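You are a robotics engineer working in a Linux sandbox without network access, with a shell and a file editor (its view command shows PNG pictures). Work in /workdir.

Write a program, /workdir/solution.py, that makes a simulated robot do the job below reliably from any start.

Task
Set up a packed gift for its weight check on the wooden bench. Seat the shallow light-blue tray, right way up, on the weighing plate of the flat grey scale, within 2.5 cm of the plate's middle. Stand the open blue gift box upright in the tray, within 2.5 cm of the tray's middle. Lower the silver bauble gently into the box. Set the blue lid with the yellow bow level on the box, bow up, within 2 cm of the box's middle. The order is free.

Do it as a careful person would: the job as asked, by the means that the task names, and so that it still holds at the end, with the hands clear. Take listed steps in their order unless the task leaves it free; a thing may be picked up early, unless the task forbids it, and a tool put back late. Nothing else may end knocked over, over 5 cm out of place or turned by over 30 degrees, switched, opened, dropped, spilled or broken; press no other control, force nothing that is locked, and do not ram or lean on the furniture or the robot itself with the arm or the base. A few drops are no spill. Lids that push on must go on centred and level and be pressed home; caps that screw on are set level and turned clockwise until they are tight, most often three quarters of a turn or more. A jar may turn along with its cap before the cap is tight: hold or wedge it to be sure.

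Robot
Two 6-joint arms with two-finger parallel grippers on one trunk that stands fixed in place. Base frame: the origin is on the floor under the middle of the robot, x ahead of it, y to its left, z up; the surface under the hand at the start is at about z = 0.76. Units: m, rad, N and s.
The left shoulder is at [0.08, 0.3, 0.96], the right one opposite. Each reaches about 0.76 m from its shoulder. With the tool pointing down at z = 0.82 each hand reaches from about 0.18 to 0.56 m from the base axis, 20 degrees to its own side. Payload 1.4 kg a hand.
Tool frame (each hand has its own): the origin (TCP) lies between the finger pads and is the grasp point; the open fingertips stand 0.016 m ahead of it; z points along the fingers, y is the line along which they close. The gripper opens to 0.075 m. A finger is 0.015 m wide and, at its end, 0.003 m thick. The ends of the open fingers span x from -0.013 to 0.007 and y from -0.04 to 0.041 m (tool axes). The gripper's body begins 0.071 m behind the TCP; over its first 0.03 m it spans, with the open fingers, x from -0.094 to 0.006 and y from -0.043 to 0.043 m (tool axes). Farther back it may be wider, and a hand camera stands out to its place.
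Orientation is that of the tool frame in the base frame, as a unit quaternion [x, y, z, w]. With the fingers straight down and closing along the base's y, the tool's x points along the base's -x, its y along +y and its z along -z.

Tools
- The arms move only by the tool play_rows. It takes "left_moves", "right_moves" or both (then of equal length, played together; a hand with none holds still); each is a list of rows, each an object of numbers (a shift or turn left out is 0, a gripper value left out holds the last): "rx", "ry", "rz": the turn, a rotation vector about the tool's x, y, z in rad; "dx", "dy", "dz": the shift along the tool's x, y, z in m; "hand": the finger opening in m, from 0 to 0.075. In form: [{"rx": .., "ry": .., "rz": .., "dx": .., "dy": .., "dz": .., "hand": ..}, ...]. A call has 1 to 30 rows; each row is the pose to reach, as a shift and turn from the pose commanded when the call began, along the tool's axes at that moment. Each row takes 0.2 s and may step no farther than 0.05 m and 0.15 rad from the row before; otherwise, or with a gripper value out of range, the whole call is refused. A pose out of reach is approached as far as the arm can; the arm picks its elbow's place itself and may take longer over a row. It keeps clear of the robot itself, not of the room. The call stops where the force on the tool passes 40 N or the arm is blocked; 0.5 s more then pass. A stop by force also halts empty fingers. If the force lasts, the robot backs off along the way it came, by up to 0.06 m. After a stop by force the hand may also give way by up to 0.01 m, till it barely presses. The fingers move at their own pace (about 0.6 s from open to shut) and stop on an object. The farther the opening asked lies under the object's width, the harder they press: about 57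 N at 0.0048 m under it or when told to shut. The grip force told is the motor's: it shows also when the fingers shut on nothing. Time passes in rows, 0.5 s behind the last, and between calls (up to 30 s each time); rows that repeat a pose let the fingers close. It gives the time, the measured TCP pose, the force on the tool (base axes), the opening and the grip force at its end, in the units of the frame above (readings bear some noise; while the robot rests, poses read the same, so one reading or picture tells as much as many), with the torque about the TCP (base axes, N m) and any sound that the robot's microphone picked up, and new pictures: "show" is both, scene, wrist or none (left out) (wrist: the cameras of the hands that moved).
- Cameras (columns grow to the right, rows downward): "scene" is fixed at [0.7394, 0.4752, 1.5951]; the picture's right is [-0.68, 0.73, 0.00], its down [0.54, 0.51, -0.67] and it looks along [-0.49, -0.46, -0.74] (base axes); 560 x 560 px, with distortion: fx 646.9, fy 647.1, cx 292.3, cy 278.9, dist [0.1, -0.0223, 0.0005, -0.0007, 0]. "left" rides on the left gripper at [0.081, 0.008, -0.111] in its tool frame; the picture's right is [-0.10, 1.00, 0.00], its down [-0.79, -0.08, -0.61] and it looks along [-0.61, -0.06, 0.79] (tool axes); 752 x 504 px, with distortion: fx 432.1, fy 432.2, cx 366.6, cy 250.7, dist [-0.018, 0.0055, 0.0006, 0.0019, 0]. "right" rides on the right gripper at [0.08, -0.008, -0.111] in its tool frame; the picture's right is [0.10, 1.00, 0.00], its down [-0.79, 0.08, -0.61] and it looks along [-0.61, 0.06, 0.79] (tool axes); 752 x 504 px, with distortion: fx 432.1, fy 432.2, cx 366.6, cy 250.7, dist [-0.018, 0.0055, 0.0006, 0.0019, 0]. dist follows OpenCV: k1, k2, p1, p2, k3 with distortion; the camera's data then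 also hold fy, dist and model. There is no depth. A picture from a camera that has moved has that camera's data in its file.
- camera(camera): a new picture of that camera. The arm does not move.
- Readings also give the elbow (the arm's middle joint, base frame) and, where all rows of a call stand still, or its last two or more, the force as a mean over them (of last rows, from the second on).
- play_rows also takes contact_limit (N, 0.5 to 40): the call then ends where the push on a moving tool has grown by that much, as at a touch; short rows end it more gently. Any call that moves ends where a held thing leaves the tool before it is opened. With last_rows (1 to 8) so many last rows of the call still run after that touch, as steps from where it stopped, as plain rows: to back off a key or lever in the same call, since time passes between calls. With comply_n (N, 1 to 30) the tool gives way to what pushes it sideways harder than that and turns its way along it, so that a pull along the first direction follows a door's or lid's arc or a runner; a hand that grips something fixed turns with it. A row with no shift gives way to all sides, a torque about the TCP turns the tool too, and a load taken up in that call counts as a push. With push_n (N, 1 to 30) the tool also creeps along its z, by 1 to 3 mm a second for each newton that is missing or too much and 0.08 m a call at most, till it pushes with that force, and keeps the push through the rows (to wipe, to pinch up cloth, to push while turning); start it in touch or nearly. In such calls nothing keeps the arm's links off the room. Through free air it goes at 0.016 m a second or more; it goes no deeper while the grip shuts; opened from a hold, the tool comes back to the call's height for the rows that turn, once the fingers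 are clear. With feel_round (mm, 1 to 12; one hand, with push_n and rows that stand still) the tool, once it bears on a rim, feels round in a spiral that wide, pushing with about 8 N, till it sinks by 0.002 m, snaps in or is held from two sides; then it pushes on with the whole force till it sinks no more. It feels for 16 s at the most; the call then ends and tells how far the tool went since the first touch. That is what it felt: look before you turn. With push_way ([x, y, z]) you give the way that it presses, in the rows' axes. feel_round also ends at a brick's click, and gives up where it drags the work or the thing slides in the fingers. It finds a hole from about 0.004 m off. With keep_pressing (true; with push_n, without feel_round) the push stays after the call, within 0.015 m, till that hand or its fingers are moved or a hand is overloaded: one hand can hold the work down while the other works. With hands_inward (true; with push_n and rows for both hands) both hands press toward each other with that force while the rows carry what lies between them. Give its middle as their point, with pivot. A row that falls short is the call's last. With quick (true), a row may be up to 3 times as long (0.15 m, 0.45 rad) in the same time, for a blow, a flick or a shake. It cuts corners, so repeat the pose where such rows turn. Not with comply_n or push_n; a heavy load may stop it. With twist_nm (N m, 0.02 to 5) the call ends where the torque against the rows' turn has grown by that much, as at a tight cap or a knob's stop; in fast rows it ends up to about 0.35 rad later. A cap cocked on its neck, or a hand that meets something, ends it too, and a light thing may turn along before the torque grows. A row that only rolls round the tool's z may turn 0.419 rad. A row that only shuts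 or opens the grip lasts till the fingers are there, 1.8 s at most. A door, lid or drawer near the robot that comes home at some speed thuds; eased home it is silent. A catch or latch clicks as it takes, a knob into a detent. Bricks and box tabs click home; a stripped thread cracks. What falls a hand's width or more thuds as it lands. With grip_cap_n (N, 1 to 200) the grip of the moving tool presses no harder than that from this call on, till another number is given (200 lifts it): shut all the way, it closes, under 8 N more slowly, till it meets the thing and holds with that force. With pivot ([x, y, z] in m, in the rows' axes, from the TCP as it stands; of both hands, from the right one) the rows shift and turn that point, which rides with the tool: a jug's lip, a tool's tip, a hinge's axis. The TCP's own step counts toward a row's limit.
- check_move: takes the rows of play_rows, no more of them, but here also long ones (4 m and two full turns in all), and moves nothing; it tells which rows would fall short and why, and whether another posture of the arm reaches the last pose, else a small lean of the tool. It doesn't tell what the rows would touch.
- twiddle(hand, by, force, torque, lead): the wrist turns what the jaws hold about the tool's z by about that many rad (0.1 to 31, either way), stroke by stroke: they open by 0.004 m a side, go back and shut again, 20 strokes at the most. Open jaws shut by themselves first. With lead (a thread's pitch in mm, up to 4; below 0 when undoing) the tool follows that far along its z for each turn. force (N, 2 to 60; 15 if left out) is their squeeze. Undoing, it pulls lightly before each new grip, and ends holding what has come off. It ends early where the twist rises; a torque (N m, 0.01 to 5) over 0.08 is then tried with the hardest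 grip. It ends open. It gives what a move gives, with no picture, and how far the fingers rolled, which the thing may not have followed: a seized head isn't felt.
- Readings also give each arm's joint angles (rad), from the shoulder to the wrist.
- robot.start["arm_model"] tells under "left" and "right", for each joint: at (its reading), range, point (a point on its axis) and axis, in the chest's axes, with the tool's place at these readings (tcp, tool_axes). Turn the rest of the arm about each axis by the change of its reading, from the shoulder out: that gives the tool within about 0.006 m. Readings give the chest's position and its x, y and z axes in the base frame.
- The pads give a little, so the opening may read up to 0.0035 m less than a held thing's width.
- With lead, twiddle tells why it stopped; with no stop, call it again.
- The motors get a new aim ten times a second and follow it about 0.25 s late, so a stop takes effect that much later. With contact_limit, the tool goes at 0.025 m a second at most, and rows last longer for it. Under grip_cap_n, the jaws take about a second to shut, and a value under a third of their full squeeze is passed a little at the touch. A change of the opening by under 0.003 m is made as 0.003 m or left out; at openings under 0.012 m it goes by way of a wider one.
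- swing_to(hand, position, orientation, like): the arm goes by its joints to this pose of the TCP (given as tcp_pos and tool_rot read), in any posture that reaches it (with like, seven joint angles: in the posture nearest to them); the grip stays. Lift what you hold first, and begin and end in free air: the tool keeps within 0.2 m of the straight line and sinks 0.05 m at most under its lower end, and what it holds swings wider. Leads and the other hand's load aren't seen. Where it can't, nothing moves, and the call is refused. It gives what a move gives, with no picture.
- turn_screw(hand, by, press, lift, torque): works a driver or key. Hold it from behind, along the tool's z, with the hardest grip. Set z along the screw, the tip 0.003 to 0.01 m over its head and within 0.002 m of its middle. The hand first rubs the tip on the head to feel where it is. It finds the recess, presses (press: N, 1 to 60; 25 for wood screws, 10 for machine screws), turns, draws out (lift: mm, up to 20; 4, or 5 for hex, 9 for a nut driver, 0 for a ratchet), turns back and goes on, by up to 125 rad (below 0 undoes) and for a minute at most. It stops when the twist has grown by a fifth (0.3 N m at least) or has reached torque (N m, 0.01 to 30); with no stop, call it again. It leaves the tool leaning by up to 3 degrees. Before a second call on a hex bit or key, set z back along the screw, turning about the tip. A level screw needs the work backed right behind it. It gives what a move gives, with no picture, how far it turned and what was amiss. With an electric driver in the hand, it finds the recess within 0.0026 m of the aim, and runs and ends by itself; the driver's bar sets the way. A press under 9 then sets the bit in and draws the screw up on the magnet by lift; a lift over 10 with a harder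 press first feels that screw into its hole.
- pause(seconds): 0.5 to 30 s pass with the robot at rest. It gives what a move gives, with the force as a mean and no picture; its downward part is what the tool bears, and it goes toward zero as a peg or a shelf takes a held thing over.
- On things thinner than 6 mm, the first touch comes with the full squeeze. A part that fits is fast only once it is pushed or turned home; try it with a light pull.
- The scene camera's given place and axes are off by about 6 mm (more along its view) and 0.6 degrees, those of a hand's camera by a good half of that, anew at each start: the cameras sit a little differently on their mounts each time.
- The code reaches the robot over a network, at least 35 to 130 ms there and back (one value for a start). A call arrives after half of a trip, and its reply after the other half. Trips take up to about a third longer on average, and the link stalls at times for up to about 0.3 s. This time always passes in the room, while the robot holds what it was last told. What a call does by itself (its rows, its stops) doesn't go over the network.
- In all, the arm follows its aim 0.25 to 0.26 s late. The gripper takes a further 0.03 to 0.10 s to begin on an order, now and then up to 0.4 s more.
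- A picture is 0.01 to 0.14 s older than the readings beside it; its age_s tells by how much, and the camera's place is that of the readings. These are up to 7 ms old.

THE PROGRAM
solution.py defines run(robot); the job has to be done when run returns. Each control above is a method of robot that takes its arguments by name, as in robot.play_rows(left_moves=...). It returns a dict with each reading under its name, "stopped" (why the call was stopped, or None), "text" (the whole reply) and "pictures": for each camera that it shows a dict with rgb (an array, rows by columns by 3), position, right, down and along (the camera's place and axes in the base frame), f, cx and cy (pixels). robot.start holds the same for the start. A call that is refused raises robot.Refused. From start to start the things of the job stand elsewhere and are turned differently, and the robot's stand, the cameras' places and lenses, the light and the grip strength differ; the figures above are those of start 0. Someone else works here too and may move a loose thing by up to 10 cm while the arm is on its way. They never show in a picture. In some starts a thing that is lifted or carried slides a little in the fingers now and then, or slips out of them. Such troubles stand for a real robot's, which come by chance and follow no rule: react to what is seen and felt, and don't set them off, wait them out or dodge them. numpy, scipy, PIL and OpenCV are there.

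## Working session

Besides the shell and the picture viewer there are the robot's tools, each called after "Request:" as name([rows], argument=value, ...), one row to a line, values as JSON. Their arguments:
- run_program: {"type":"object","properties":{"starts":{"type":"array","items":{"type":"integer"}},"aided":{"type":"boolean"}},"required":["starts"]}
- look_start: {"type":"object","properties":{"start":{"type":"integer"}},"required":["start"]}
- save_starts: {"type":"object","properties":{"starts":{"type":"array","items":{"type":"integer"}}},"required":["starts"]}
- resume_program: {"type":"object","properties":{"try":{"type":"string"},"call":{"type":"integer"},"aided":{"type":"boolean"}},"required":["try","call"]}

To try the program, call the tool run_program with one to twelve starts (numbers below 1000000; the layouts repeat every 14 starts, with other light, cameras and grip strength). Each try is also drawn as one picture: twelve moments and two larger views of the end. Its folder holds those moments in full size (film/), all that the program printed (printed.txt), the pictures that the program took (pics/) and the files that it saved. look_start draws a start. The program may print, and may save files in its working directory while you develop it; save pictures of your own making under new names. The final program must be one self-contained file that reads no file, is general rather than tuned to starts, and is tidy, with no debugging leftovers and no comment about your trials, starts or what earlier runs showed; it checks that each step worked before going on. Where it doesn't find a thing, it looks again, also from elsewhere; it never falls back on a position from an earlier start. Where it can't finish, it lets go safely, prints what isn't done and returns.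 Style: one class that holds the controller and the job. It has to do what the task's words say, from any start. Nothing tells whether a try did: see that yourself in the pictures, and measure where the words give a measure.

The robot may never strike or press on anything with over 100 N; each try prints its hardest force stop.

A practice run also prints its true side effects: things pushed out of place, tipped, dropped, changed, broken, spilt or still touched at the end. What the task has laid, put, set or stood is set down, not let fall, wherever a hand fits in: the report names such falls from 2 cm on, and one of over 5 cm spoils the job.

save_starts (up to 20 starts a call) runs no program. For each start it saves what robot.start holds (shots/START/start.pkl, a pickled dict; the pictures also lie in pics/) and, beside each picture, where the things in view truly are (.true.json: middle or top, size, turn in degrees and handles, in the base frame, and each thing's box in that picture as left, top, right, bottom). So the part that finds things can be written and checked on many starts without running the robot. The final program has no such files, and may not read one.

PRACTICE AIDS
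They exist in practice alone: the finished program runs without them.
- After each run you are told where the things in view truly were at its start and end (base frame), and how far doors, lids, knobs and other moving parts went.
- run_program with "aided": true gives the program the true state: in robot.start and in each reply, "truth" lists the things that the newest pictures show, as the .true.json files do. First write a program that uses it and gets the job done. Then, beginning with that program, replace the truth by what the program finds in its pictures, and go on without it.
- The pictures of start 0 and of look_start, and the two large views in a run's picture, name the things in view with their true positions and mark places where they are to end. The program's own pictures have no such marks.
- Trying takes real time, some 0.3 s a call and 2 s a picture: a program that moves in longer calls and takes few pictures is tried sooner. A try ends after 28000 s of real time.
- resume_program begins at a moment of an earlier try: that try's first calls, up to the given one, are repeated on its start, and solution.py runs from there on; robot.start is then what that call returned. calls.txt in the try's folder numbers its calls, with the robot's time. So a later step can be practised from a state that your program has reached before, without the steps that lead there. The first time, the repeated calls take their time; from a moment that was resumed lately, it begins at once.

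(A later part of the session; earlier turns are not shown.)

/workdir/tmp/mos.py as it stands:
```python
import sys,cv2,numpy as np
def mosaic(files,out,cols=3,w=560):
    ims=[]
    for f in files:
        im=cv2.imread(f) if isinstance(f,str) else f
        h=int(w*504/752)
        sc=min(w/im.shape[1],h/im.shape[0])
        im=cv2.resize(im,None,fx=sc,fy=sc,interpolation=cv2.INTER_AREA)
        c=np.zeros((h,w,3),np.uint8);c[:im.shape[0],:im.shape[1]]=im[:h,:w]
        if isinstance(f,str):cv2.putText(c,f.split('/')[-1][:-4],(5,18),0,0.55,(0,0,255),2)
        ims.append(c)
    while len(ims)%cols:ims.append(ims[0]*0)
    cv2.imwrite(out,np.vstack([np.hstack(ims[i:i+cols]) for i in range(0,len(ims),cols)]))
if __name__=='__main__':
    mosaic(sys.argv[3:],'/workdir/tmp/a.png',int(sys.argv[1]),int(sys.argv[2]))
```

View /workdir/tmp/a.png

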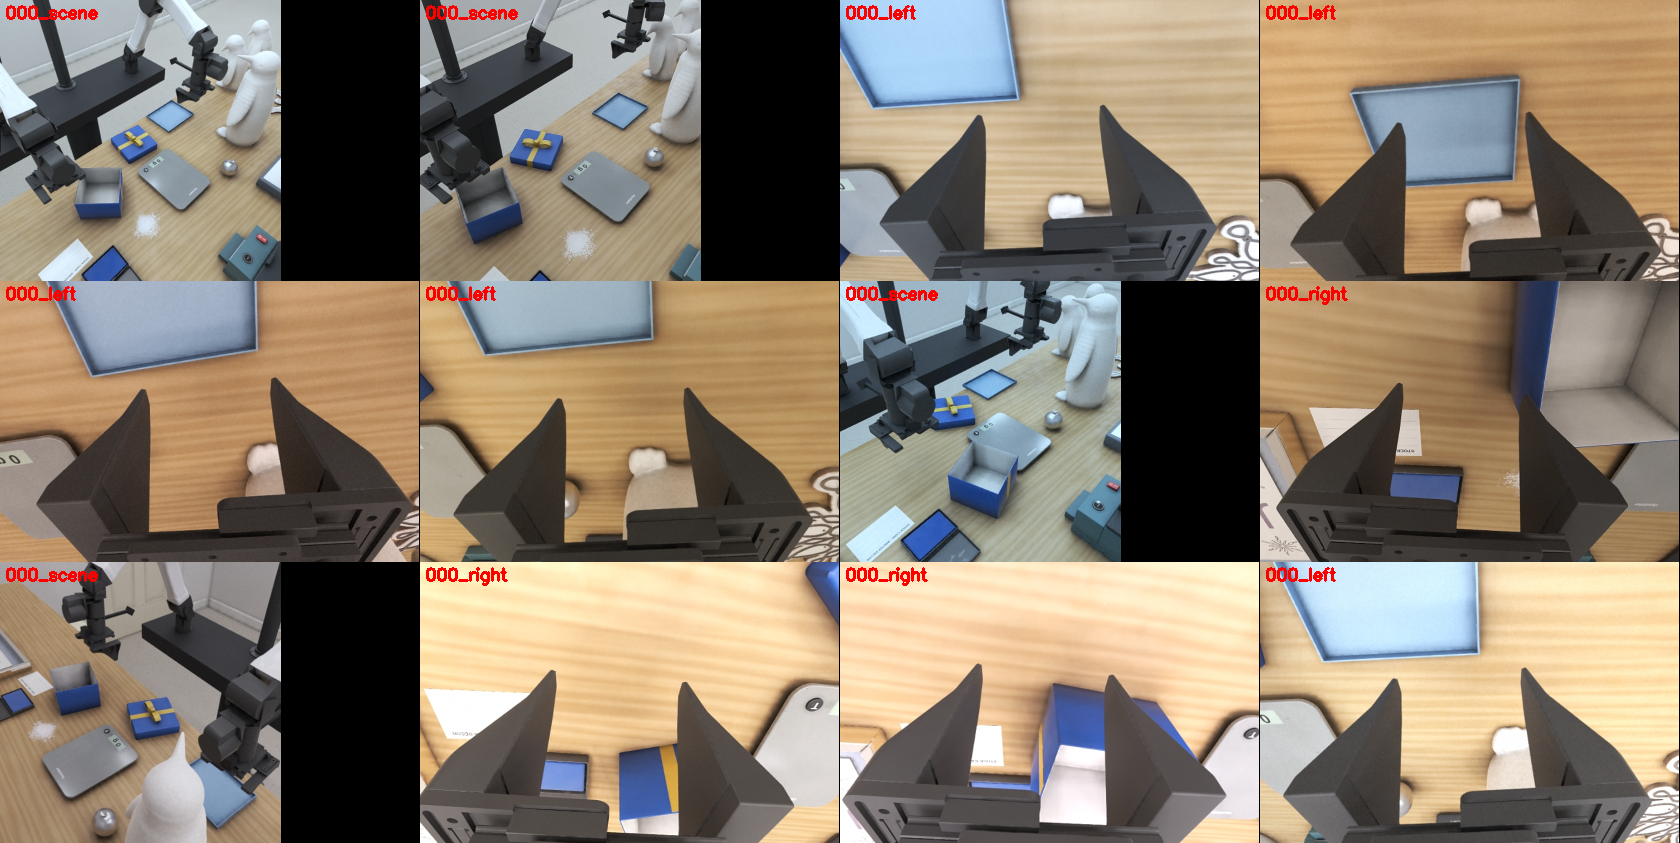

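```bash
mkdir -p /workdir/src; cd /workdir; cat > src/a_geom.py <<'E'
import time
from types import SimpleNamespace

import cv2
import numpy as np
from scipy.spatial import ConvexHull
from scipy.spatial.transform import Rotation

UP = np.array([0.0, 0.0, 1.0])


# ---------------------------------------------------------------- poses (4 x 4 matrices)

def pose(position=(0, 0, 0), rotation=np.eye(3)):
    T = np.eye(4)
    T[:3, :3], T[:3, 3] = rotation, position
    return T


def turn(vector):
    return Rotation.from_rotvec(vector).as_matrix()


def flat_pose(x, y, z, yaw):
    return pose((x, y, z), turn(UP * yaw))


def inverse(T):
    return pose(-T[:3, :3].T @ T[:3, 3], T[:3, :3].T)


def apply(T, points):
    return np.asarray(points) @ T[:3, :3].T + T[:3, 3]


def nudged(T, change):
    """T shifted by change[:3] and turned about its own origin by change[3:], in the parent's axes."""
    return pose(T[:3, 3] + change[:3], turn(change[3:]) @ T[:3, :3])


def shifted(T, shift):
    return pose(T[:3, 3] + shift, T[:3, :3])


def difference(A, B):
    """The change that nudges B onto A."""
    return np.r_[A[:3, 3] - B[:3, 3], Rotation.from_matrix(A[:3, :3] @ B[:3, :3].T).as_rotvec()]


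def yaw_of(T):
    return np.arctan2(T[1, 0], T[0, 0])


def lean_of(T):
    return np.arccos(np.clip(T[2, 2], -1, 1))


def wrapped(angle, period=2 * np.pi):
    return (angle + period / 2) % period - period / 2


def hand_axes(heading, tilt):
    """Fingers that close level and point down, raised by tilt toward the heading."""
    return turn(UP * heading) @ turn([0, -tilt, 0]) @ np.diag([-1.0, 1.0, -1.0])

E
cat > src/b_shapes.py <<'E'

# ---------------------------------------------------------------- the things' shapes

BENCH_Z = 0.76
# Colour mixes (of red, green, blue) that fall off across an edge.
BLUE_MIX, COOL_MIX, GREEN_MIX = range(3)
MIXES = np.array([[-1.0, -0.2, 0.8], [-1.0, 0.0, 1.0], [-1.2, 2.4, -1.0]], np.float32)
LEAST_STEP = np.array([0.06, 0.025, 0.025])

DIM = dict(tray_x=0.085, tray_y=0.07, tray_h=0.012, box=0.065, box_h=0.097, box_in=0.0635, rib=0.009, lrib=0.009,
           lid=0.069, lid_h=0.028, lid_r=0.004, sx=0.085, sy=0.11, sr=0.02, s_lo=0.012, s_bev=0.002,
           dx0=-0.035, dx1=0.035, dy0=-0.098, dy1=-0.074, ball=0.03, ball_z=0.03)


def rounded_ring(half_x, half_y, radius, z, steps=5):
    angles = np.linspace(0, np.pi / 2, steps if radius else 1)
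    return np.array([[sx * (half_x - radius + radius * np.cos(a)), sy * (half_y - radius + radius * np.sin(a)), z]
                     for sx in (-1, 1) for sy in (-1, 1) for a in angles])


def mark(start, end, normal, falling, mix):
    """A painted edge on a face with this normal; the colour mix falls off toward `falling`."""
    return SimpleNamespace(ends=np.array([start, end], float), normal=np.array(normal, float),
                           falling=np.array(falling, float), mix=mix)


def side_ribbons(half, width, low, high):
    return [mark((s * width, f * half, low), (s * width, f * half, high), (0, f, 0), (-s, 0, 0), BLUE_MIX)
            for s in (-1, 1) for f in (-1, 1)]


def make_shapes(D=DIM):
    D = SimpleNamespace(**D)
    tray = SimpleNamespace(half=(D.tray_x, D.tray_y), height=D.tray_h, mix=COOL_MIX, marks=[],
        hull=np.vstack([rounded_ring(D.tray_x, D.tray_y, 0, z) for z in (0, D.tray_h)]))
    rim = [mark(D.box_in * (n + t) + UP * D.box_h, D.box_in * (n - t) + UP * D.box_h, n, -n, BLUE_MIX)
           for n, t in ((np.array([a, b, 0.0]), np.array([-b, a, 0.0])) for a, b in ((1, 0), (0, 1), (-1, 0), (0, -1)))]
    box = SimpleNamespace(half=(D.box, D.box), height=D.box_h, mix=BLUE_MIX,
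        marks=rim + side_ribbons(D.box + 0.0005, D.rib, 0.004, D.box_h - 0.006),
        hull=np.vstack([rounded_ring(D.box, D.box, 0, z) for z in (0, D.box_h)]))
    top_ribbon = [mark((s * D.lrib, f * 0.02, D.lid_h + 0.0005), (s * D.lrib, f * (D.lid - 0.004), D.lid_h + 0.0005), UP, (-s, 0, 0), BLUE_MIX)
                  for s in (-1, 1) for f in (-1, 1)]
    r = D.lid_r
    lid = SimpleNamespace(half=(D.lid, D.lid), height=D.lid_h, mix=BLUE_MIX,
        marks=top_ribbon + side_ribbons(D.lid + 0.0005, D.lrib, 0.002, D.lid_h - 0.003),
        hull=np.vstack([rounded_ring(D.lid, D.lid, r, 0, 3)] +
                       [rounded_ring(D.lid - r + r * np.cos(a), D.lid - r + r * np.cos(a), r * np.cos(a), D.lid_h - r + r * np.sin(a), 3) for a in (0, np.pi / 4, np.pi / 2 - 0.05)]))
    c = [(D.dx0, D.dy0, 0.018), (D.dx1, D.dy0, 0.018), (D.dx1, D.dy1, 0.018), (D.dx0, D.dy1, 0.018)]
    display = [mark(c[i], c[(i + 1) % 4], UP, f, GREEN_MIX) for i, f in enumerate(((0, -1, 0), (1, 0, 0), (0, 1, 0), (-1, 0, 0)))]
    scale = SimpleNamespace(half=(D.sx, D.sy), height=0.018, mix=COOL_MIX, marks=display,
        hull=np.vstack([rounded_ring(D.sx, D.sy, D.sr, D.s_lo), rounded_ring(D.sx, D.sy, D.sr, 0.018 - D.s_bev),
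                        rounded_ring(D.sx - D.s_bev, D.sy - D.s_bev, D.sr - D.s_bev, 0.018)]))
    bauble = SimpleNamespace(half=(D.ball, D.ball), height=2 * D.ball, mix=COOL_MIX, marks=[], hull=None)
    return dict(scale=scale, tray=tray, box=box, lid=lid, bauble=bauble)


SHAPES = make_shapes()

E
cat > src/c_vision.py <<'E'

# ---------------------------------------------------------------- pictures

WOOD_COLOUR = np.array([1.17, 1.0, 0.77], np.float32)


def ramp(values, start, end):
    return np.clip((values - start) / (end - start), 0, 1)


def make_view(picture):
    """A picture with its colours balanced on the bench's wood, and maps of what each pixel may be."""
    rgb = picture["rgb"].astype(np.float32)
    soft = cv2.GaussianBlur(rgb, (0, 0), 1.2) + 2
    sample = soft[::4, ::4].reshape(-1, 3)
    sample = sample[sample[:, 1] > 0.45 * np.percentile(sample[:, 1], 90)]
    warmth = np.log(sample[:, 0] / sample[:, 2])
    warm = np.percentile(warmth, 88)
    gain = WOOD_COLOUR / np.median(sample[np.abs(warmth - warm + 0.03) < 0.09], axis=0)
    red, green, blue = np.log(soft * gain).transpose(2, 0, 1)
    view = SimpleNamespace(
        mixes=[rgb * gain @ mix for mix in MIXES], size=np.array(rgb.shape[1::-1]), dist=np.array(picture["dist"]),
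        focal=np.array([picture["f"], picture["fy"]]), centre=np.array([picture["cx"], picture["cy"]]),
        cool=blue - red, light=green, lime=green - (red + blue) / 2, rgb=picture["rgb"])
    view.dark = ramp(view.light, -0.55, -0.75) * ramp(view.cool, 0.3, 0.2) * ramp(view.cool, -0.36, -0.26)
    return view


def project(view, points):
    """Pixels of points given in the camera's frame, and which of them are in the picture."""
    depth = points[..., 2]
    x, y = (points[..., i] / np.maximum(depth, 1e-3) for i in (0, 1))
    r2 = np.minimum(x * x + y * y, 3.0)
    k1, k2, p1, p2, k3 = view.dist
    radial = 1 + r2 * (k1 + r2 * (k2 + r2 * k3))
    u = (x * radial + 2 * p1 * x * y + p2 * (r2 + 2 * x * x)) * view.focal[0] + view.centre[0]
    v = (y * radial + p1 * (r2 + 2 * y * y) + 2 * p2 * x * y) * view.focal[1] + view.centre[1]
    seen = (depth > 0.02) & (r2 < 2.0) & (u > 4) & (v > 4) & (u < view.size[0] - 5) & (v < view.size[1] - 5)
    return np.stack([u, v], -1), seen


def read_map(image, pixels):
    flat = pixels.reshape(-1, pixels.shape[-2], 2).astype(np.float32)
    return cv2.remap(image, flat, None, cv2.INTER_LINEAR, borderMode=cv2.BORDER_REPLICATE).reshape(pixels.shape[:-1])


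def hidden_by(blocks, points):
    """Which points (camera frame) lie behind one of the blocks, each a (pose, low corner, high corner)."""
    hidden = np.zeros(len(points), bool)
    for T, low, high in blocks:
        back = inverse(T)
        eye = back[:3, 3]
        rays = apply(back, points) - eye
        rays[np.abs(rays) < 1e-9] = 1e-9
        a, b = (low - eye) / rays, (high - eye) / rays
        enter, leave = np.minimum(a, b).max(1), np.maximum(a, b).min(1)
        hidden |= (enter < leave) & (enter < 1) & (leave > 0)
    return hidden


def edge_points(view, shape, T, spacing=5.0):
    """Points along the edges of a shape at T (camera frame): place, edge direction, falling side, mix, edge number."""
    eye = inverse(T)[:3, 3]
    if shape.hull is None:
        radius, distance = shape.half[0], np.linalg.norm(eye)
        toward = eye / distance
        a = np.cross(toward, [0.3, 0.5, 0.8])
        a /= np.linalg.norm(a)
        count = int(np.clip(2 * np.pi * radius / distance * view.focal[0] / 3, 24, 120))
        angles = np.arange(count)[:, None] * 2 * np.pi / count
        out = np.cos(angles) * a + np.sin(angles) * np.cross(toward, a)
        places = toward * radius ** 2 / distance + out * radius * np.sqrt(max(1 - (radius / distance) ** 2, 0))
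        return places, np.cross(toward, out), out, np.full(count, shape.mix), np.arange(count) * 6 // count
    corners = apply(T, shape.hull)
    if corners[:, 2].min() < 0.01:
        return None
    ring = ConvexHull(corners[:, :2] / corners[:, 2:]).vertices
    middle = shape.hull.mean(0)
    edges = [(shape.hull[i], shape.hull[j], shape.hull[i] - middle, shape.mix) for i, j in zip(ring, np.roll(ring, -1))]
    edges += [(*m.ends, m.falling, m.mix) for m in shape.marks
              if m.normal @ (eye - m.ends[0]) > 0.12 * np.linalg.norm(eye - m.ends[0])]
    parts = []
    for number, (start, end, falling, mix) in enumerate(edges):
        ends = apply(T, [start, end])
        length = np.linalg.norm(np.diff(ends[:, :2] / ends[:, 2:], axis=0)) * view.focal[0]
        count = int(min((length - 3) / spacing, 60))
        if count > 0:
            share = (2.5 + (np.arange(count)[:, None] + 0.5) / count * (length - 5)) / length
            along = (end - start) / np.linalg.norm(end - start)
            parts.append((start + share * (end - start), np.tile(along, (count, 1)), np.tile(falling, (count, 1)),
                          np.full(count, mix), np.full(count, number)))
    return [np.concatenate(column) for column in zip(*parts)] if parts else None


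def measure_edges(view, shape, T, blocks, reach):
    """Seeks the shape's edges within `reach` pixels of where T puts them."""
    found = edge_points(view, shape, T)
    if found is None:
        return None
    places, along, falling, mix, number = found
    points = apply(T, places)
    pixels, seen = project(view, points)
    tangent = project(view, apply(T, places + 1e-4 * along))[0] - pixels
    tangent /= np.linalg.norm(tangent, axis=1, keepdims=True) + 1e-12
    normal = tangent[:, ::-1] * [1, -1]
    side = project(view, apply(T, places + 1e-3 * falling))[0] - pixels
    normal *= np.sign(np.sum(normal * side, 1))[:, None]
    keep = seen & ~hidden_by(blocks, points)
    if keep.sum() < 6:
        return None
    places, pixels, tangent, normal, mix, number = (a[keep] for a in (places, pixels, tangent, normal, mix, number))
    steps = np.arange(-reach - 3, reach + 3.01, 0.5)
    lines = pixels[:, None] + steps[:, None] * normal[:, None]
    profile = np.zeros(lines.shape[:2], np.float32)
    for m in np.unique(mix):
        rows = mix == m
        profile[rows] = sum(read_map(view.mixes[m], lines[rows] + s * tangent[rows, None]) for s in (-1.5, 0, 1.5)) / 3
    fall = -np.gradient(cv2.GaussianBlur(profile, (9, 1), 1.4), 0.5, axis=1) / LEAST_STEP[mix, None]
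    blocked = cv2.dilate(read_map(view.dark, lines), np.ones((1, 13))) > 0.5
    peak = (fall > 1) & (fall >= np.roll(fall, 1, 1)) & (fall > np.roll(fall, -1, 1)) & (np.abs(steps) <= reach) & ~blocked
    merit = peak * np.sqrt(np.maximum(fall, 0)) * np.exp(-0.5 * (steps / reach) ** 2)
    best = np.clip(merit.argmax(1), 1, len(steps) - 2)
    before, at, after = (fall[np.arange(len(best)), best + i] for i in (-1, 0, 1))
    hit = merit.max(1) > 0
    offset = steps[best] + 0.25 * (before - after) / np.where(hit, before - 2 * at + after - 1e-6, np.inf)
    free = hit | ~blocked[:, len(steps) // 2]
    return SimpleNamespace(places=places[free], normal=normal[free], number=number[free], hit=hit[free],
                           target=(pixels + offset[:, None] * normal)[free], share=free.sum() / len(keep), mix=mix[free])


def edge_errors(view, edges, T):
    """How far (pixels) the found edges lie from the shape's at T, and how a nudge of T moves the shape's."""
    points = apply(T, edges.places)
    error = np.sum((edges.target - project(view, points)[0]) * edges.normal, 1)
    pull = edges.normal * view.focal / points[:, 2:]
    pull = np.c_[pull, -np.sum(pull * points[:, :2], 1) / points[:, 2]]
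    return error, np.c_[pull, np.cross(points - T[:3, 3], pull)]


def fit_shape(view, shape, guess, spread, blocks=(), reaches=(10, 6, 4, 3)):
    """Refines a pose (camera frame) on the picture's edges; `spread` is the covariance of the guess."""
    T, stiffness = guess, np.linalg.inv(spread)
    for reach in reaches:
        edges = measure_edges(view, shape, T, blocks, reach)
        if edges is None or edges.hit.sum() < 6:
            return None
        # Points on one edge err together, so a long edge counts as a few points only.
        trust = edges.hit / (0.5 ** 2 + 0.2 ** 2 * np.bincount(edges.number, edges.hit)[edges.number])
        for tolerance in np.maximum(reach * np.array([1.0, 0.5, 0.3, 0.2]), 0.8):
            error, slope = edge_errors(view, edges, T)
            weight = trust / (1 + (error / tolerance) ** 2) ** 2
            information = slope.T @ (weight[:, None] * slope)
            T = nudged(T, np.linalg.solve(information + stiffness,
                                          slope.T @ (weight * error) + stiffness @ difference(guess, T)))
    error, slope = edge_errors(view, edges, T)
    good = edges.hit & (np.abs(error) < 1.5)
    root = np.sqrt(weight)
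    return SimpleNamespace(pose=T, slope=root[:, None] * slope, error=root * error, quality=good.mean(), count=good.sum(),
                           share=edges.share, edges=edges, raw=error)

E
cat > tmp/vdev.py <<'E'
import sys,pickle,json,numpy as np,cv2
sys.path.insert(0,'/workdir/tmp')
from mos import mosaic
np.set_printoptions(precision=2,suppress=True,linewidth=200)
for f in ('a_geom','b_shapes','c_vision'):exec(open(f'/workdir/src/{f}.py').read())
NAMES={'weighing tray':'tray','gift box':'box','box lid':'lid','parcel scale':'scale','round bauble':'bauble'}
def truth_poses(truth):
    out={}
    for t in truth:
        if t['name'] in NAMES and 'centre' in t:
            n=NAMES[t['name']];c=t['centre']
            out[n]=flat_pose(c[0],c[1],t['foot_top_z'][0]+(0.03 if n=='bauble' else 0),np.radians(t['yaw']))
    return out
def cam_pose(p):
    R=np.array([p['right'],p['down'],p['along']]).T;u,_,v=np.linalg.svd(R)
    return pose(p['position'],u@v)
def draw_fit(im,view,fit,sc=1):
    e=fit.edges
    for t,h,r in zip(e.target,e.hit,fit.raw):
        cv2.circle(im,tuple(((t+0.5)*sc*16-8).astype(int)),20,(0,255,0) if h and abs(r)<1.5 else (0,0,255) if h else (255,0,255),-1,cv2.LINE_AA,4)
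E
cat > tmp/t1.py <<'E'
exec(open('/workdir/tmp/vdev.py').read())
log=pickle.load(open('runs/002_start7/log.pkl','rb'))
TP=truth_poses(log[0][1]['truth'])
ims=[];res=[]
for tag,o in log:
    for c,p in o.get('pictures',{}).items():
        v=make_view(p);C=cam_pose(p)
        # coarse search over the camera's turn
        def score(C):
            s=0
            for n in ('tray','box','lid','scale'):
                e=measure_edges(v,SHAPES[n],inverse(C)@TP[n],(),5)
                if e is not None:s+=e.hit.sum()
            return s
        if c!='scene':
            cands=[C@pose((0,0,0),turn(np.radians([a,b,0]))) for a in np.arange(-5,5.1,1) for b in np.arange(-5,5.1,1)]
            C=max(cands,key=score)
        im=p['rgb'][:,:,::-1].copy();fits={}
        for n in TP:
            g=inverse(C)@TP[n]
            f=fit_shape(v,SHAPES[n],g,np.diag([0.01]*3+[0.05]*3)**2,(),(16,10,6,4,3))
            if f is None:continue
            draw_fit(im,v,f);fits[n]=f
            print(tag,c,n,'q %.2f n %d share %.2f rms %.2f'%(f.quality,f.count,f.share,np.sqrt(np.mean(f.raw[f.edges.hit&(abs(f.raw)<1.5)]**2))),end=' | ')
        print()
        ims.append(im);res.append((c,p,o,{n:f.pose for n,f in fits.items() if f.quality>0.7 and f.count>30}))
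pickle.dump(res,open('tmp/res1.pkl','wb'))
mosaic([ims[i] for i in (0,4,6,7,8,9,14,15,16)],'tmp/a.png',3,600)
E
time python3 tmp/t1.py | cut -c1-260
```

```text
start scene tray q 1.00 n 40 share 0.65 rms 0.13 | start scene box q 0.77 n 71 share 0.88 rms 0.55 | start scene bauble q 0.30 n 13 share 1.00 rms 0.63 | start scene lid q 0.94 n 49 share 0.68 rms 0.15 | start scene scale q 0.96 n 99 share 1.00 rms 0.36 | 
start right box q 0.77 n 96 share 0.42 rms 0.17 | start right scale q 0.84 n 47 share 0.30 rms 0.19 | 
start left tray q 1.00 n 130 share 0.55 rms 0.06 | start left scale q 0.67 n 62 share 0.53 rms 0.52 | 
up scene tray q 1.00 n 40 share 0.65 rms 0.13 | up scene box q 0.72 n 74 share 0.98 rms 0.59 | up scene bauble q 0.30 n 13 share 1.00 rms 0.60 | up scene lid q 0.94 n 49 share 0.68 rms 0.15 | up scene scale q 0.96 n 99 share 1.00 rms 0.34 | 
up right box q 0.84 n 102 share 0.60 rms 0.43 | up right bauble q 0.22 n 4 share 0.45 rms 0.67 | up right lid q 0.33 n 11 share 0.15 rms 0.17 | up right scale q 0.79 n 63 share 0.54 rms 0.46 | 
up scene tray q 1.00 n 44 share 0.70 rms 0.13 | up scene box q 0.83 n 74 share 0.85 rms 0.54 | up scene bauble q 0.28 n 12 share 1.00 rms 0.63 | up scene lid q 0.94 n 49 share 0.68 rms 0.15 | up scene scale q 0.96 n 99 share 1.00 rms 0.34 | 
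up left tray q 1.00 n 152 share 1.00 rms 0.09 | up left bauble q 0.49 n 23 share 1.00 rms 0.68 | up left lid q 0.91 n 112 share 0.65 rms 0.20 | up left scale q 0.57 n 43 share 0.61 rms 0.79 | 
tray left tray q 1.00 n 136 share 0.80 rms 0.09 | tray left lid q 0.90 n 103 share 0.54 rms 0.17 | tray left scale q 0.64 n 41 share 0.45 rms 0.53 | 
lid left tray q 1.00 n 65 share 0.29 rms 0.14 | lid left box q 0.60 n 36 share 0.36 rms 0.21 | lid left lid q 0.91 n 148 share 0.84 rms 0.15 | lid left scale q 0.69 n 58 share 0.51 rms 0.46 | 
scale left box q 0.90 n 69 share 0.33 rms 0.26 | scale left lid q 1.00 n 68 share 0.23 rms 0.10 | scale left scale q 0.83 n 136 share 0.92 rms 0.52 | 
scale2 left box q 0.84 n 63 share 0.23 rms 0.36 | scale2 left bauble q 0.24 n 18 share 1.00 rms 0.45 | scale2 left scale q 1.00 n 108 share 0.33 rms 0.14 | 
bauble scene tray q 1.00 n 31 share 0.50 rms 0.16 | bauble scene box q 0.68 n 69 share 0.95 rms 0.60 | bauble scene bauble q 0.42 n 18 share 1.00 rms 0.58 | bauble scene lid q 0.94 n 49 share 0.68 rms 0.15 | bauble scene scale q 0.96 n 99 share 1.00 rms 0.34 |
bauble left bauble q 0.73 n 33 share 0.40 rms 0.18 | 
back left tray q 1.00 n 91 share 0.45 rms 0.05 | back left box q 0.59 n 13 share 0.09 rms 0.03 | back left bauble q 0.45 n 23 share 1.00 rms 0.61 | back left lid q 0.94 n 67 share 0.27 rms 0.09 | back left scale q 0.69 n 65 share 0.71 rms 0.49 | 
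box right box q 0.88 n 122 share 0.68 rms 0.34 | box right bauble q 0.32 n 10 share 0.63 rms 0.71 | box right lid q 0.43 n 13 share 0.11 rms 0.37 | box right scale q 0.74 n 78 share 0.61 rms 0.51 | 
lid right tray q 0.72 n 26 share 0.34 rms 0.05 | lid right box q 0.33 n 14 share 0.14 rms 0.08 | lid right lid q 0.90 n 103 share 0.67 rms 0.22 | lid right scale q 0.69 n 27 share 0.27 rms 0.65 | 
lid right tray q 0.53 n 27 share 0.40 rms 0.06 | lid right lid q 0.89 n 127 share 0.64 rms 0.20 | lid right scale q 0.96 n 55 share 0.32 rms 0.27 | 
lid right tray q 0.71 n 45 share 0.80 rms 0.45 | lid right lid q 0.56 n 83 share 0.84 rms 0.23 | lid right scale q 0.79 n 72 share 0.73 rms 0.18 | 
shut scene tray q 1.00 n 44 share 0.70 rms 0.13 | shut scene box q 0.86 n 74 share 0.82 rms 0.52 | shut scene bauble q 0.28 n 12 share 1.00 rms 0.64 | shut scene lid q 0.94 n 49 share 0.68 rms 0.16 | shut scene scale q 0.96 n 99 share 1.00 rms 0.34 | 
shut right tray q 0.55 n 38 share 0.91 rms 0.64 | shut right bauble q 0.35 n 11 share 0.72 rms 0.56 | shut right lid q 0.59 n 86 share 0.82 rms 0.32 | shut right scale q 0.75 n 95 share 1.00 rms 0.19 | 
real	0m9.433s
user	0m9.331s
sys	0m0.210s
```

View /workdir/tmp/a.png

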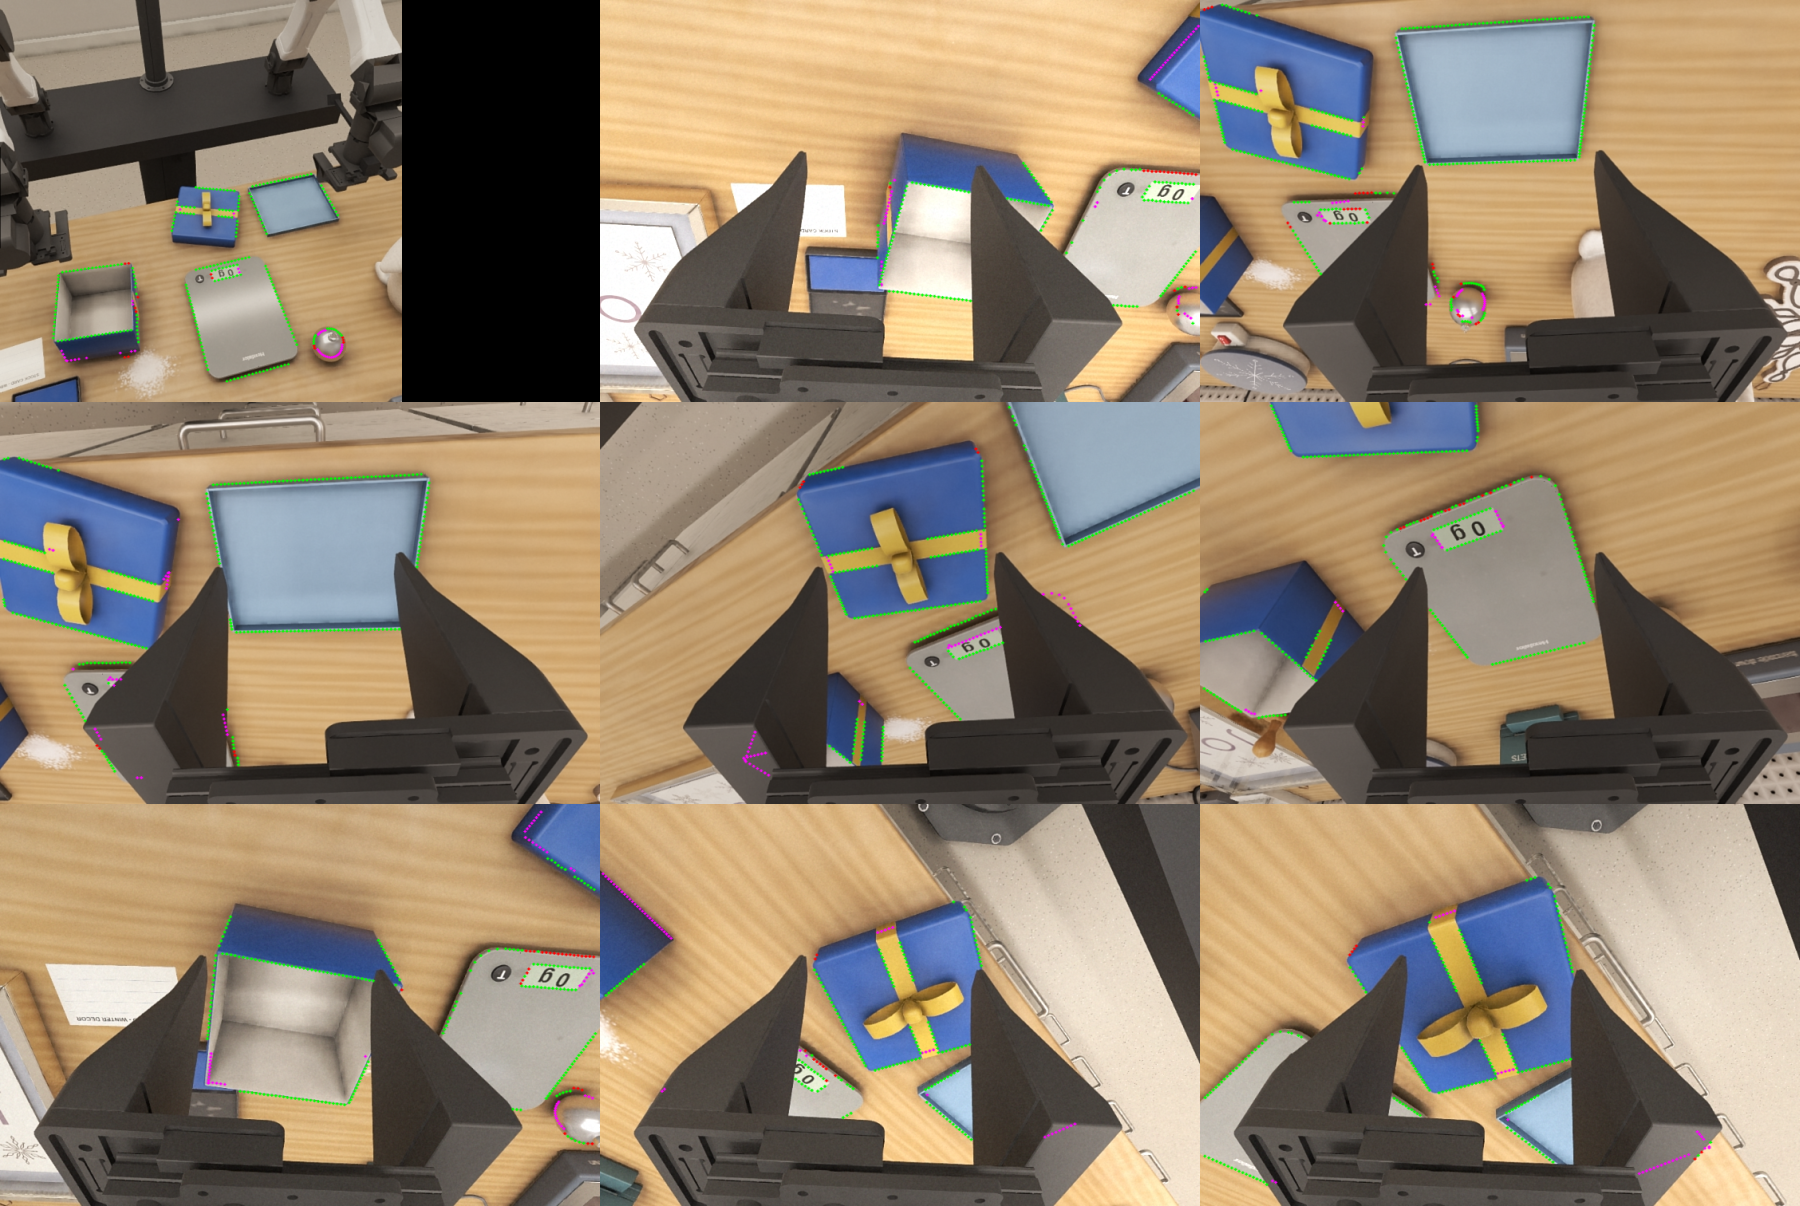

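```bash
cd /workdir/runs/002_start7/pics; python3 -c "
import cv2,numpy as np
def crop(f,x,y,w,h,s):
    im=cv2.imread(f+'.png');im=(255*(im/255.)**0.6).astype(np.uint8)
    im=cv2.resize(im[y:y+h,x:x+w],None,fx=s,fy=s,interpolation=cv2.INTER_CUBIC)
    for u in range((x+49)//50*50,x+w,50):
        cv2.line(im,((u-x)*s,0),((u-x)*s,h*s),(0,0,255),1);cv2.putText(im,str(u),((u-x)*s+2,12),0,0.45,(0,0,255),1)
    for v in range((y+49)//50*50,y+h,50):
        cv2.line(im,(0,(v-y)*s),(w*s,(v-y)*s),(0,0,255),1);cv2.putText(im,str(v),(2,(v-y)*s-2),0,0.45,(0,0,255),1)
    return im
cv2.imwrite('/workdir/tmp/a.png',np.vstack([crop('003_right',20,170,680,334,2),crop('017_right',20,170,680,334,2)]))
"
```

```text
(no output)
```

View /workdir/tmp/a.png

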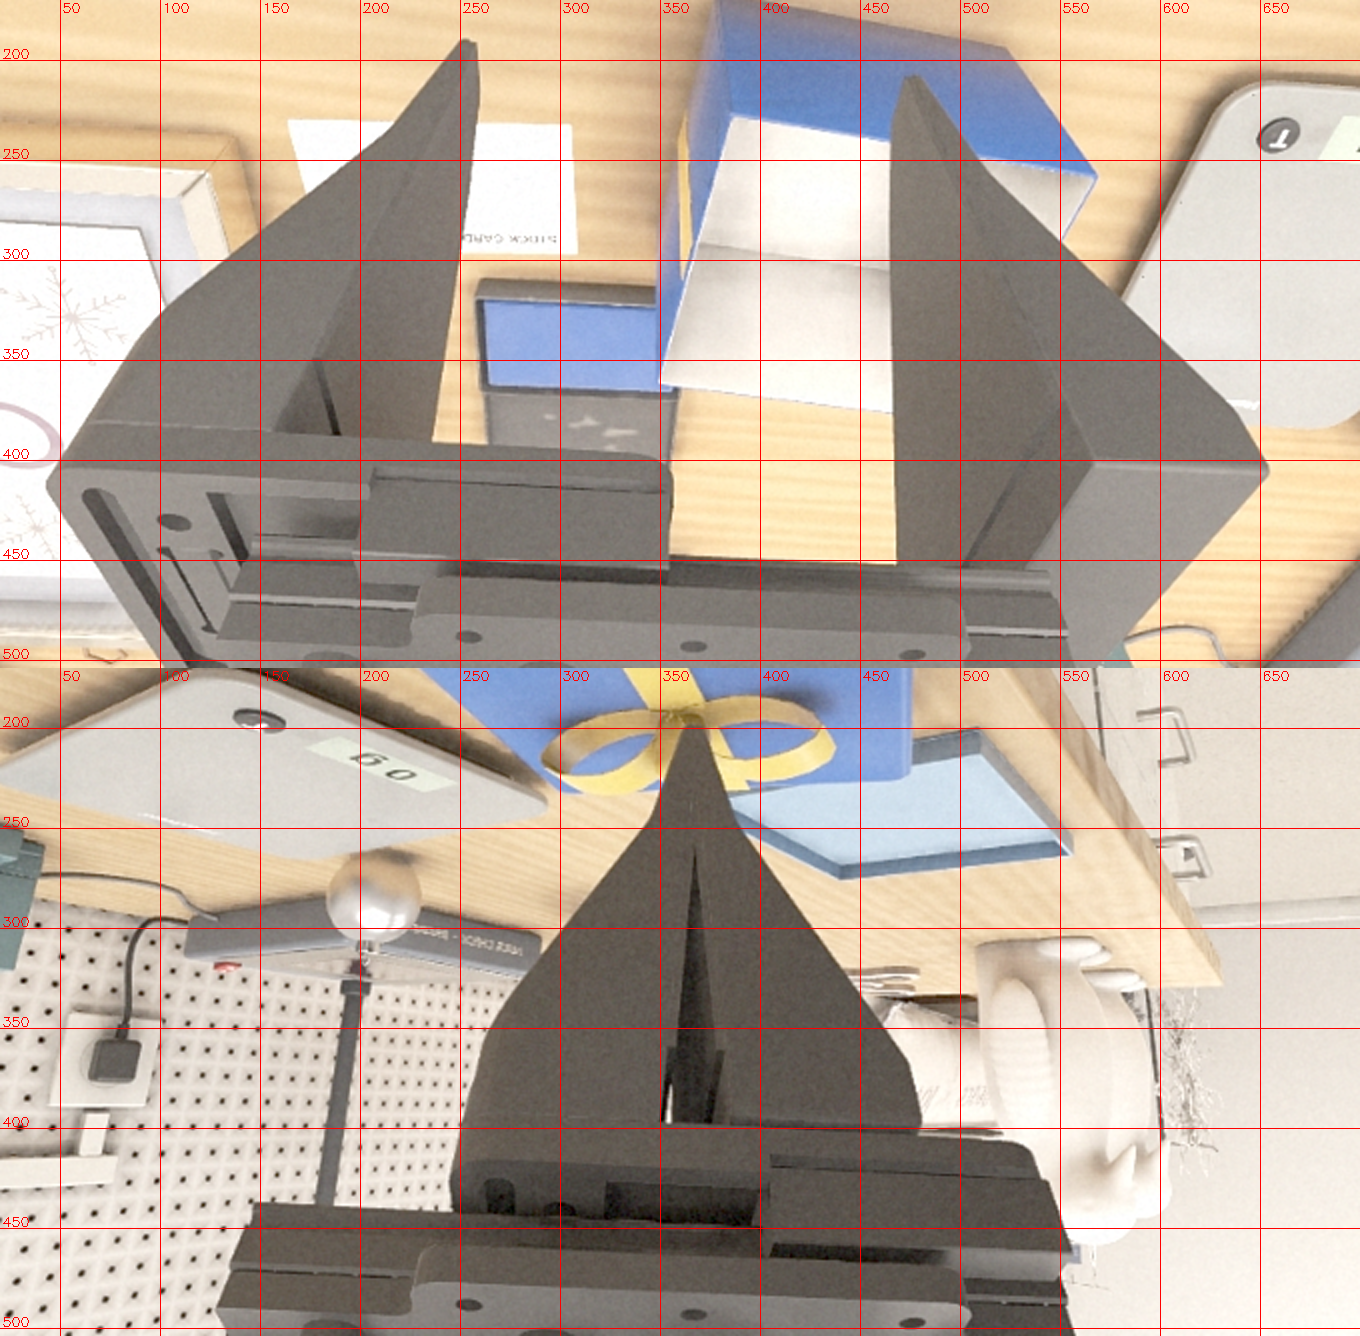

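```bash
cd /workdir; cat > tmp/t2.py <<'E'
exec(open('/workdir/tmp/vdev.py').read())
np.set_printoptions(precision=4)
from scipy.optimize import least_squares
def tool_pose(o,h):return pose(o[h+'_tcp_pos'],Rotation.from_quat(o[h+'_tool_rot']).as_matrix())
s=pickle.load(open('shots/7/start.pkl','rb'))
p=s['pictures']['right'];v=make_view(p);M=inverse(tool_pose(s,'right'))@cam_pose(p);print(M)
for n,sg,a,b in [('tipL',-1,(254,190),(363.5,198.5)),('neckL',-1,(214,233),(343,247)),('shL',-1,(93,335),(262,350)),('rootL',-1,(43,410),(245,428)),('slider',-1,(352,398),(535,408)),
  ('tipR',1,(476,208),(369,199)),('neckR',1,(514,257),(390,250)),('shR',1,(637,375),(474,364)),('rootR',1,(654,404),(470,388))]:
    f=lambda X:np.r_[project(v,apply(inverse(M),X+[0,sg*0.0375,0]))[0]-a,project(v,apply(inverse(M),X))[0]-b]
    r=least_squares(f,[0,0,0.]);print(n,r.x,r.fun.round(1))
rows=[]
for i in range(60):
    s=pickle.load(open(f'shots/{i}/start.pkl','rb'))
    for h in ('left','right'):
        p=s['pictures'][h];v=make_view(p);M=inverse(tool_pose(s,h))@cam_pose(p)
        if i<3:print(i,h,M[:3,3],Rotation.from_matrix(M[:3,:3]).as_rotvec(),p['f'],p['cx'],p['cy'],p['dist'])
        out=[]
        for sg in(-1,1):
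            u=project(v,apply(inverse(M),[0.002,sg*0.0385,0.016]))[0]
            x,y=u.astype(int);d=v.dark[y-25:y+40,x-25:x+25]>0.5
            d=cv2.morphologyEx(d.astype(np.uint8),cv2.MORPH_OPEN,np.ones((3,3)))
            r=np.argmax(d.any(1));out+=[x-25+np.nonzero(d[r+2])[0].mean()-u[0],y-25+r-u[1]]
        rows.append(out)
rows=np.array(rows)
for k in(0,1):print(np.percentile(rows[k::2],[5,16,50,84,95],axis=0).round(1))
E
python3 tmp/t2.py
```

```text
[[ 0.0986 -0.787  -0.6091  0.0805]
 [ 0.9951  0.0782  0.0601 -0.0074]
 [ 0.0003 -0.612   0.7908 -0.111 ]
 [ 0.      0.      0.      1.    ]]
tipL [ 0.0036 -0.0009  0.0179] [ 0.  -0.4 -0.   0.4]
neckL [ 0.0039 -0.0068 -0.0098] [-0.1  1.9  0.2 -1.9]
shL [ 0.0014 -0.0234 -0.0474] [-0.1  1.8  0.1 -1.8]
rootL [ 0.0024 -0.0229 -0.0666] [-0.2  2.9  0.2 -3. ]
slider [ 0.0049  0.0346 -0.061 ] [ 0.  -0.2 -0.   0.2]
tipR [0.0042 0.0009 0.0173] [-0.   0.1  0.  -0.1]
neckR [ 0.004   0.0071 -0.0097] [-0.1  1.4  0.1 -1.4]
shR [ 0.0056  0.0236 -0.0514] [ 0.  -0.5 -0.   0.5]
rootR [ 0.0103  0.0196 -0.0616] [ 0.2 -2.8 -0.2  2.7]
0 left [ 0.0813  0.0079 -0.1105] [-0.498 -0.546  1.602] 432.1 366.6 250.7 [-0.018   0.0055  0.0006  0.0019  0.    ]
0 right [ 0.0803 -0.0083 -0.1117] [-0.5355 -0.4846  1.4144] 432.1 366.6 250.7 [-0.018   0.0055  0.0006  0.0019  0.    ]
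1 left [ 0.0801  0.0067 -0.1106] [-0.4956 -0.5449  1.6022] 432.1 366.6 250.7 [-0.018   0.0055  0.0006  0.0019  0.    ]
1 right [ 0.0801 -0.0074 -0.1119] [-0.5315 -0.4839  1.4168] 432.1 366.6 250.7 [-0.018   0.0055  0.0006  0.0019  0.    ]
2 left [ 0.0793  0.008  -0.111 ] [-0.4955 -0.5473  1.6033] 432.1 366.6 250.7 [-0.018   0.0055  0.0006  0.0019  0.    ]
2 right [ 0.0807 -0.0077 -0.1114] [-0.5349 -0.4847  1.4161] 432.1 366.6 250.7 [-0.018   0.0055  0.0006  0.0019  0.    ]
[[-14.2 -20.9  -7.3 -21.4]
 [ -9.9 -16.4  -2.8 -18.3]
 [ -4.9  -7.4   4.   -8.5]
 [  1.1  -2.6  13.1  -3.1]
 [  7.6   4.7  20.2   3.2]]
[[-12.5 -14.9   nan -25.7]
 [-11.1 -11.7   nan -25.1]
 [ -5.7  -5.6   nan  -7.3]
 [  0.9   0.2   nan   0.3]
 [  5.2   1.9   nan   2.3]]/workdir/tmp/t2.py:22: RuntimeWarning: Mean of empty slice.
  r=np.argmax(d.any(1));out+=[x-25+np.nonzero(d[r+2])[0].mean()-u[0],y-25+r-u[1]]
numpy/_core/_methods.py:144: RuntimeWarning: invalid value encountered in scalar divide
  ret = ret.dtype.type(ret / rcount)
```

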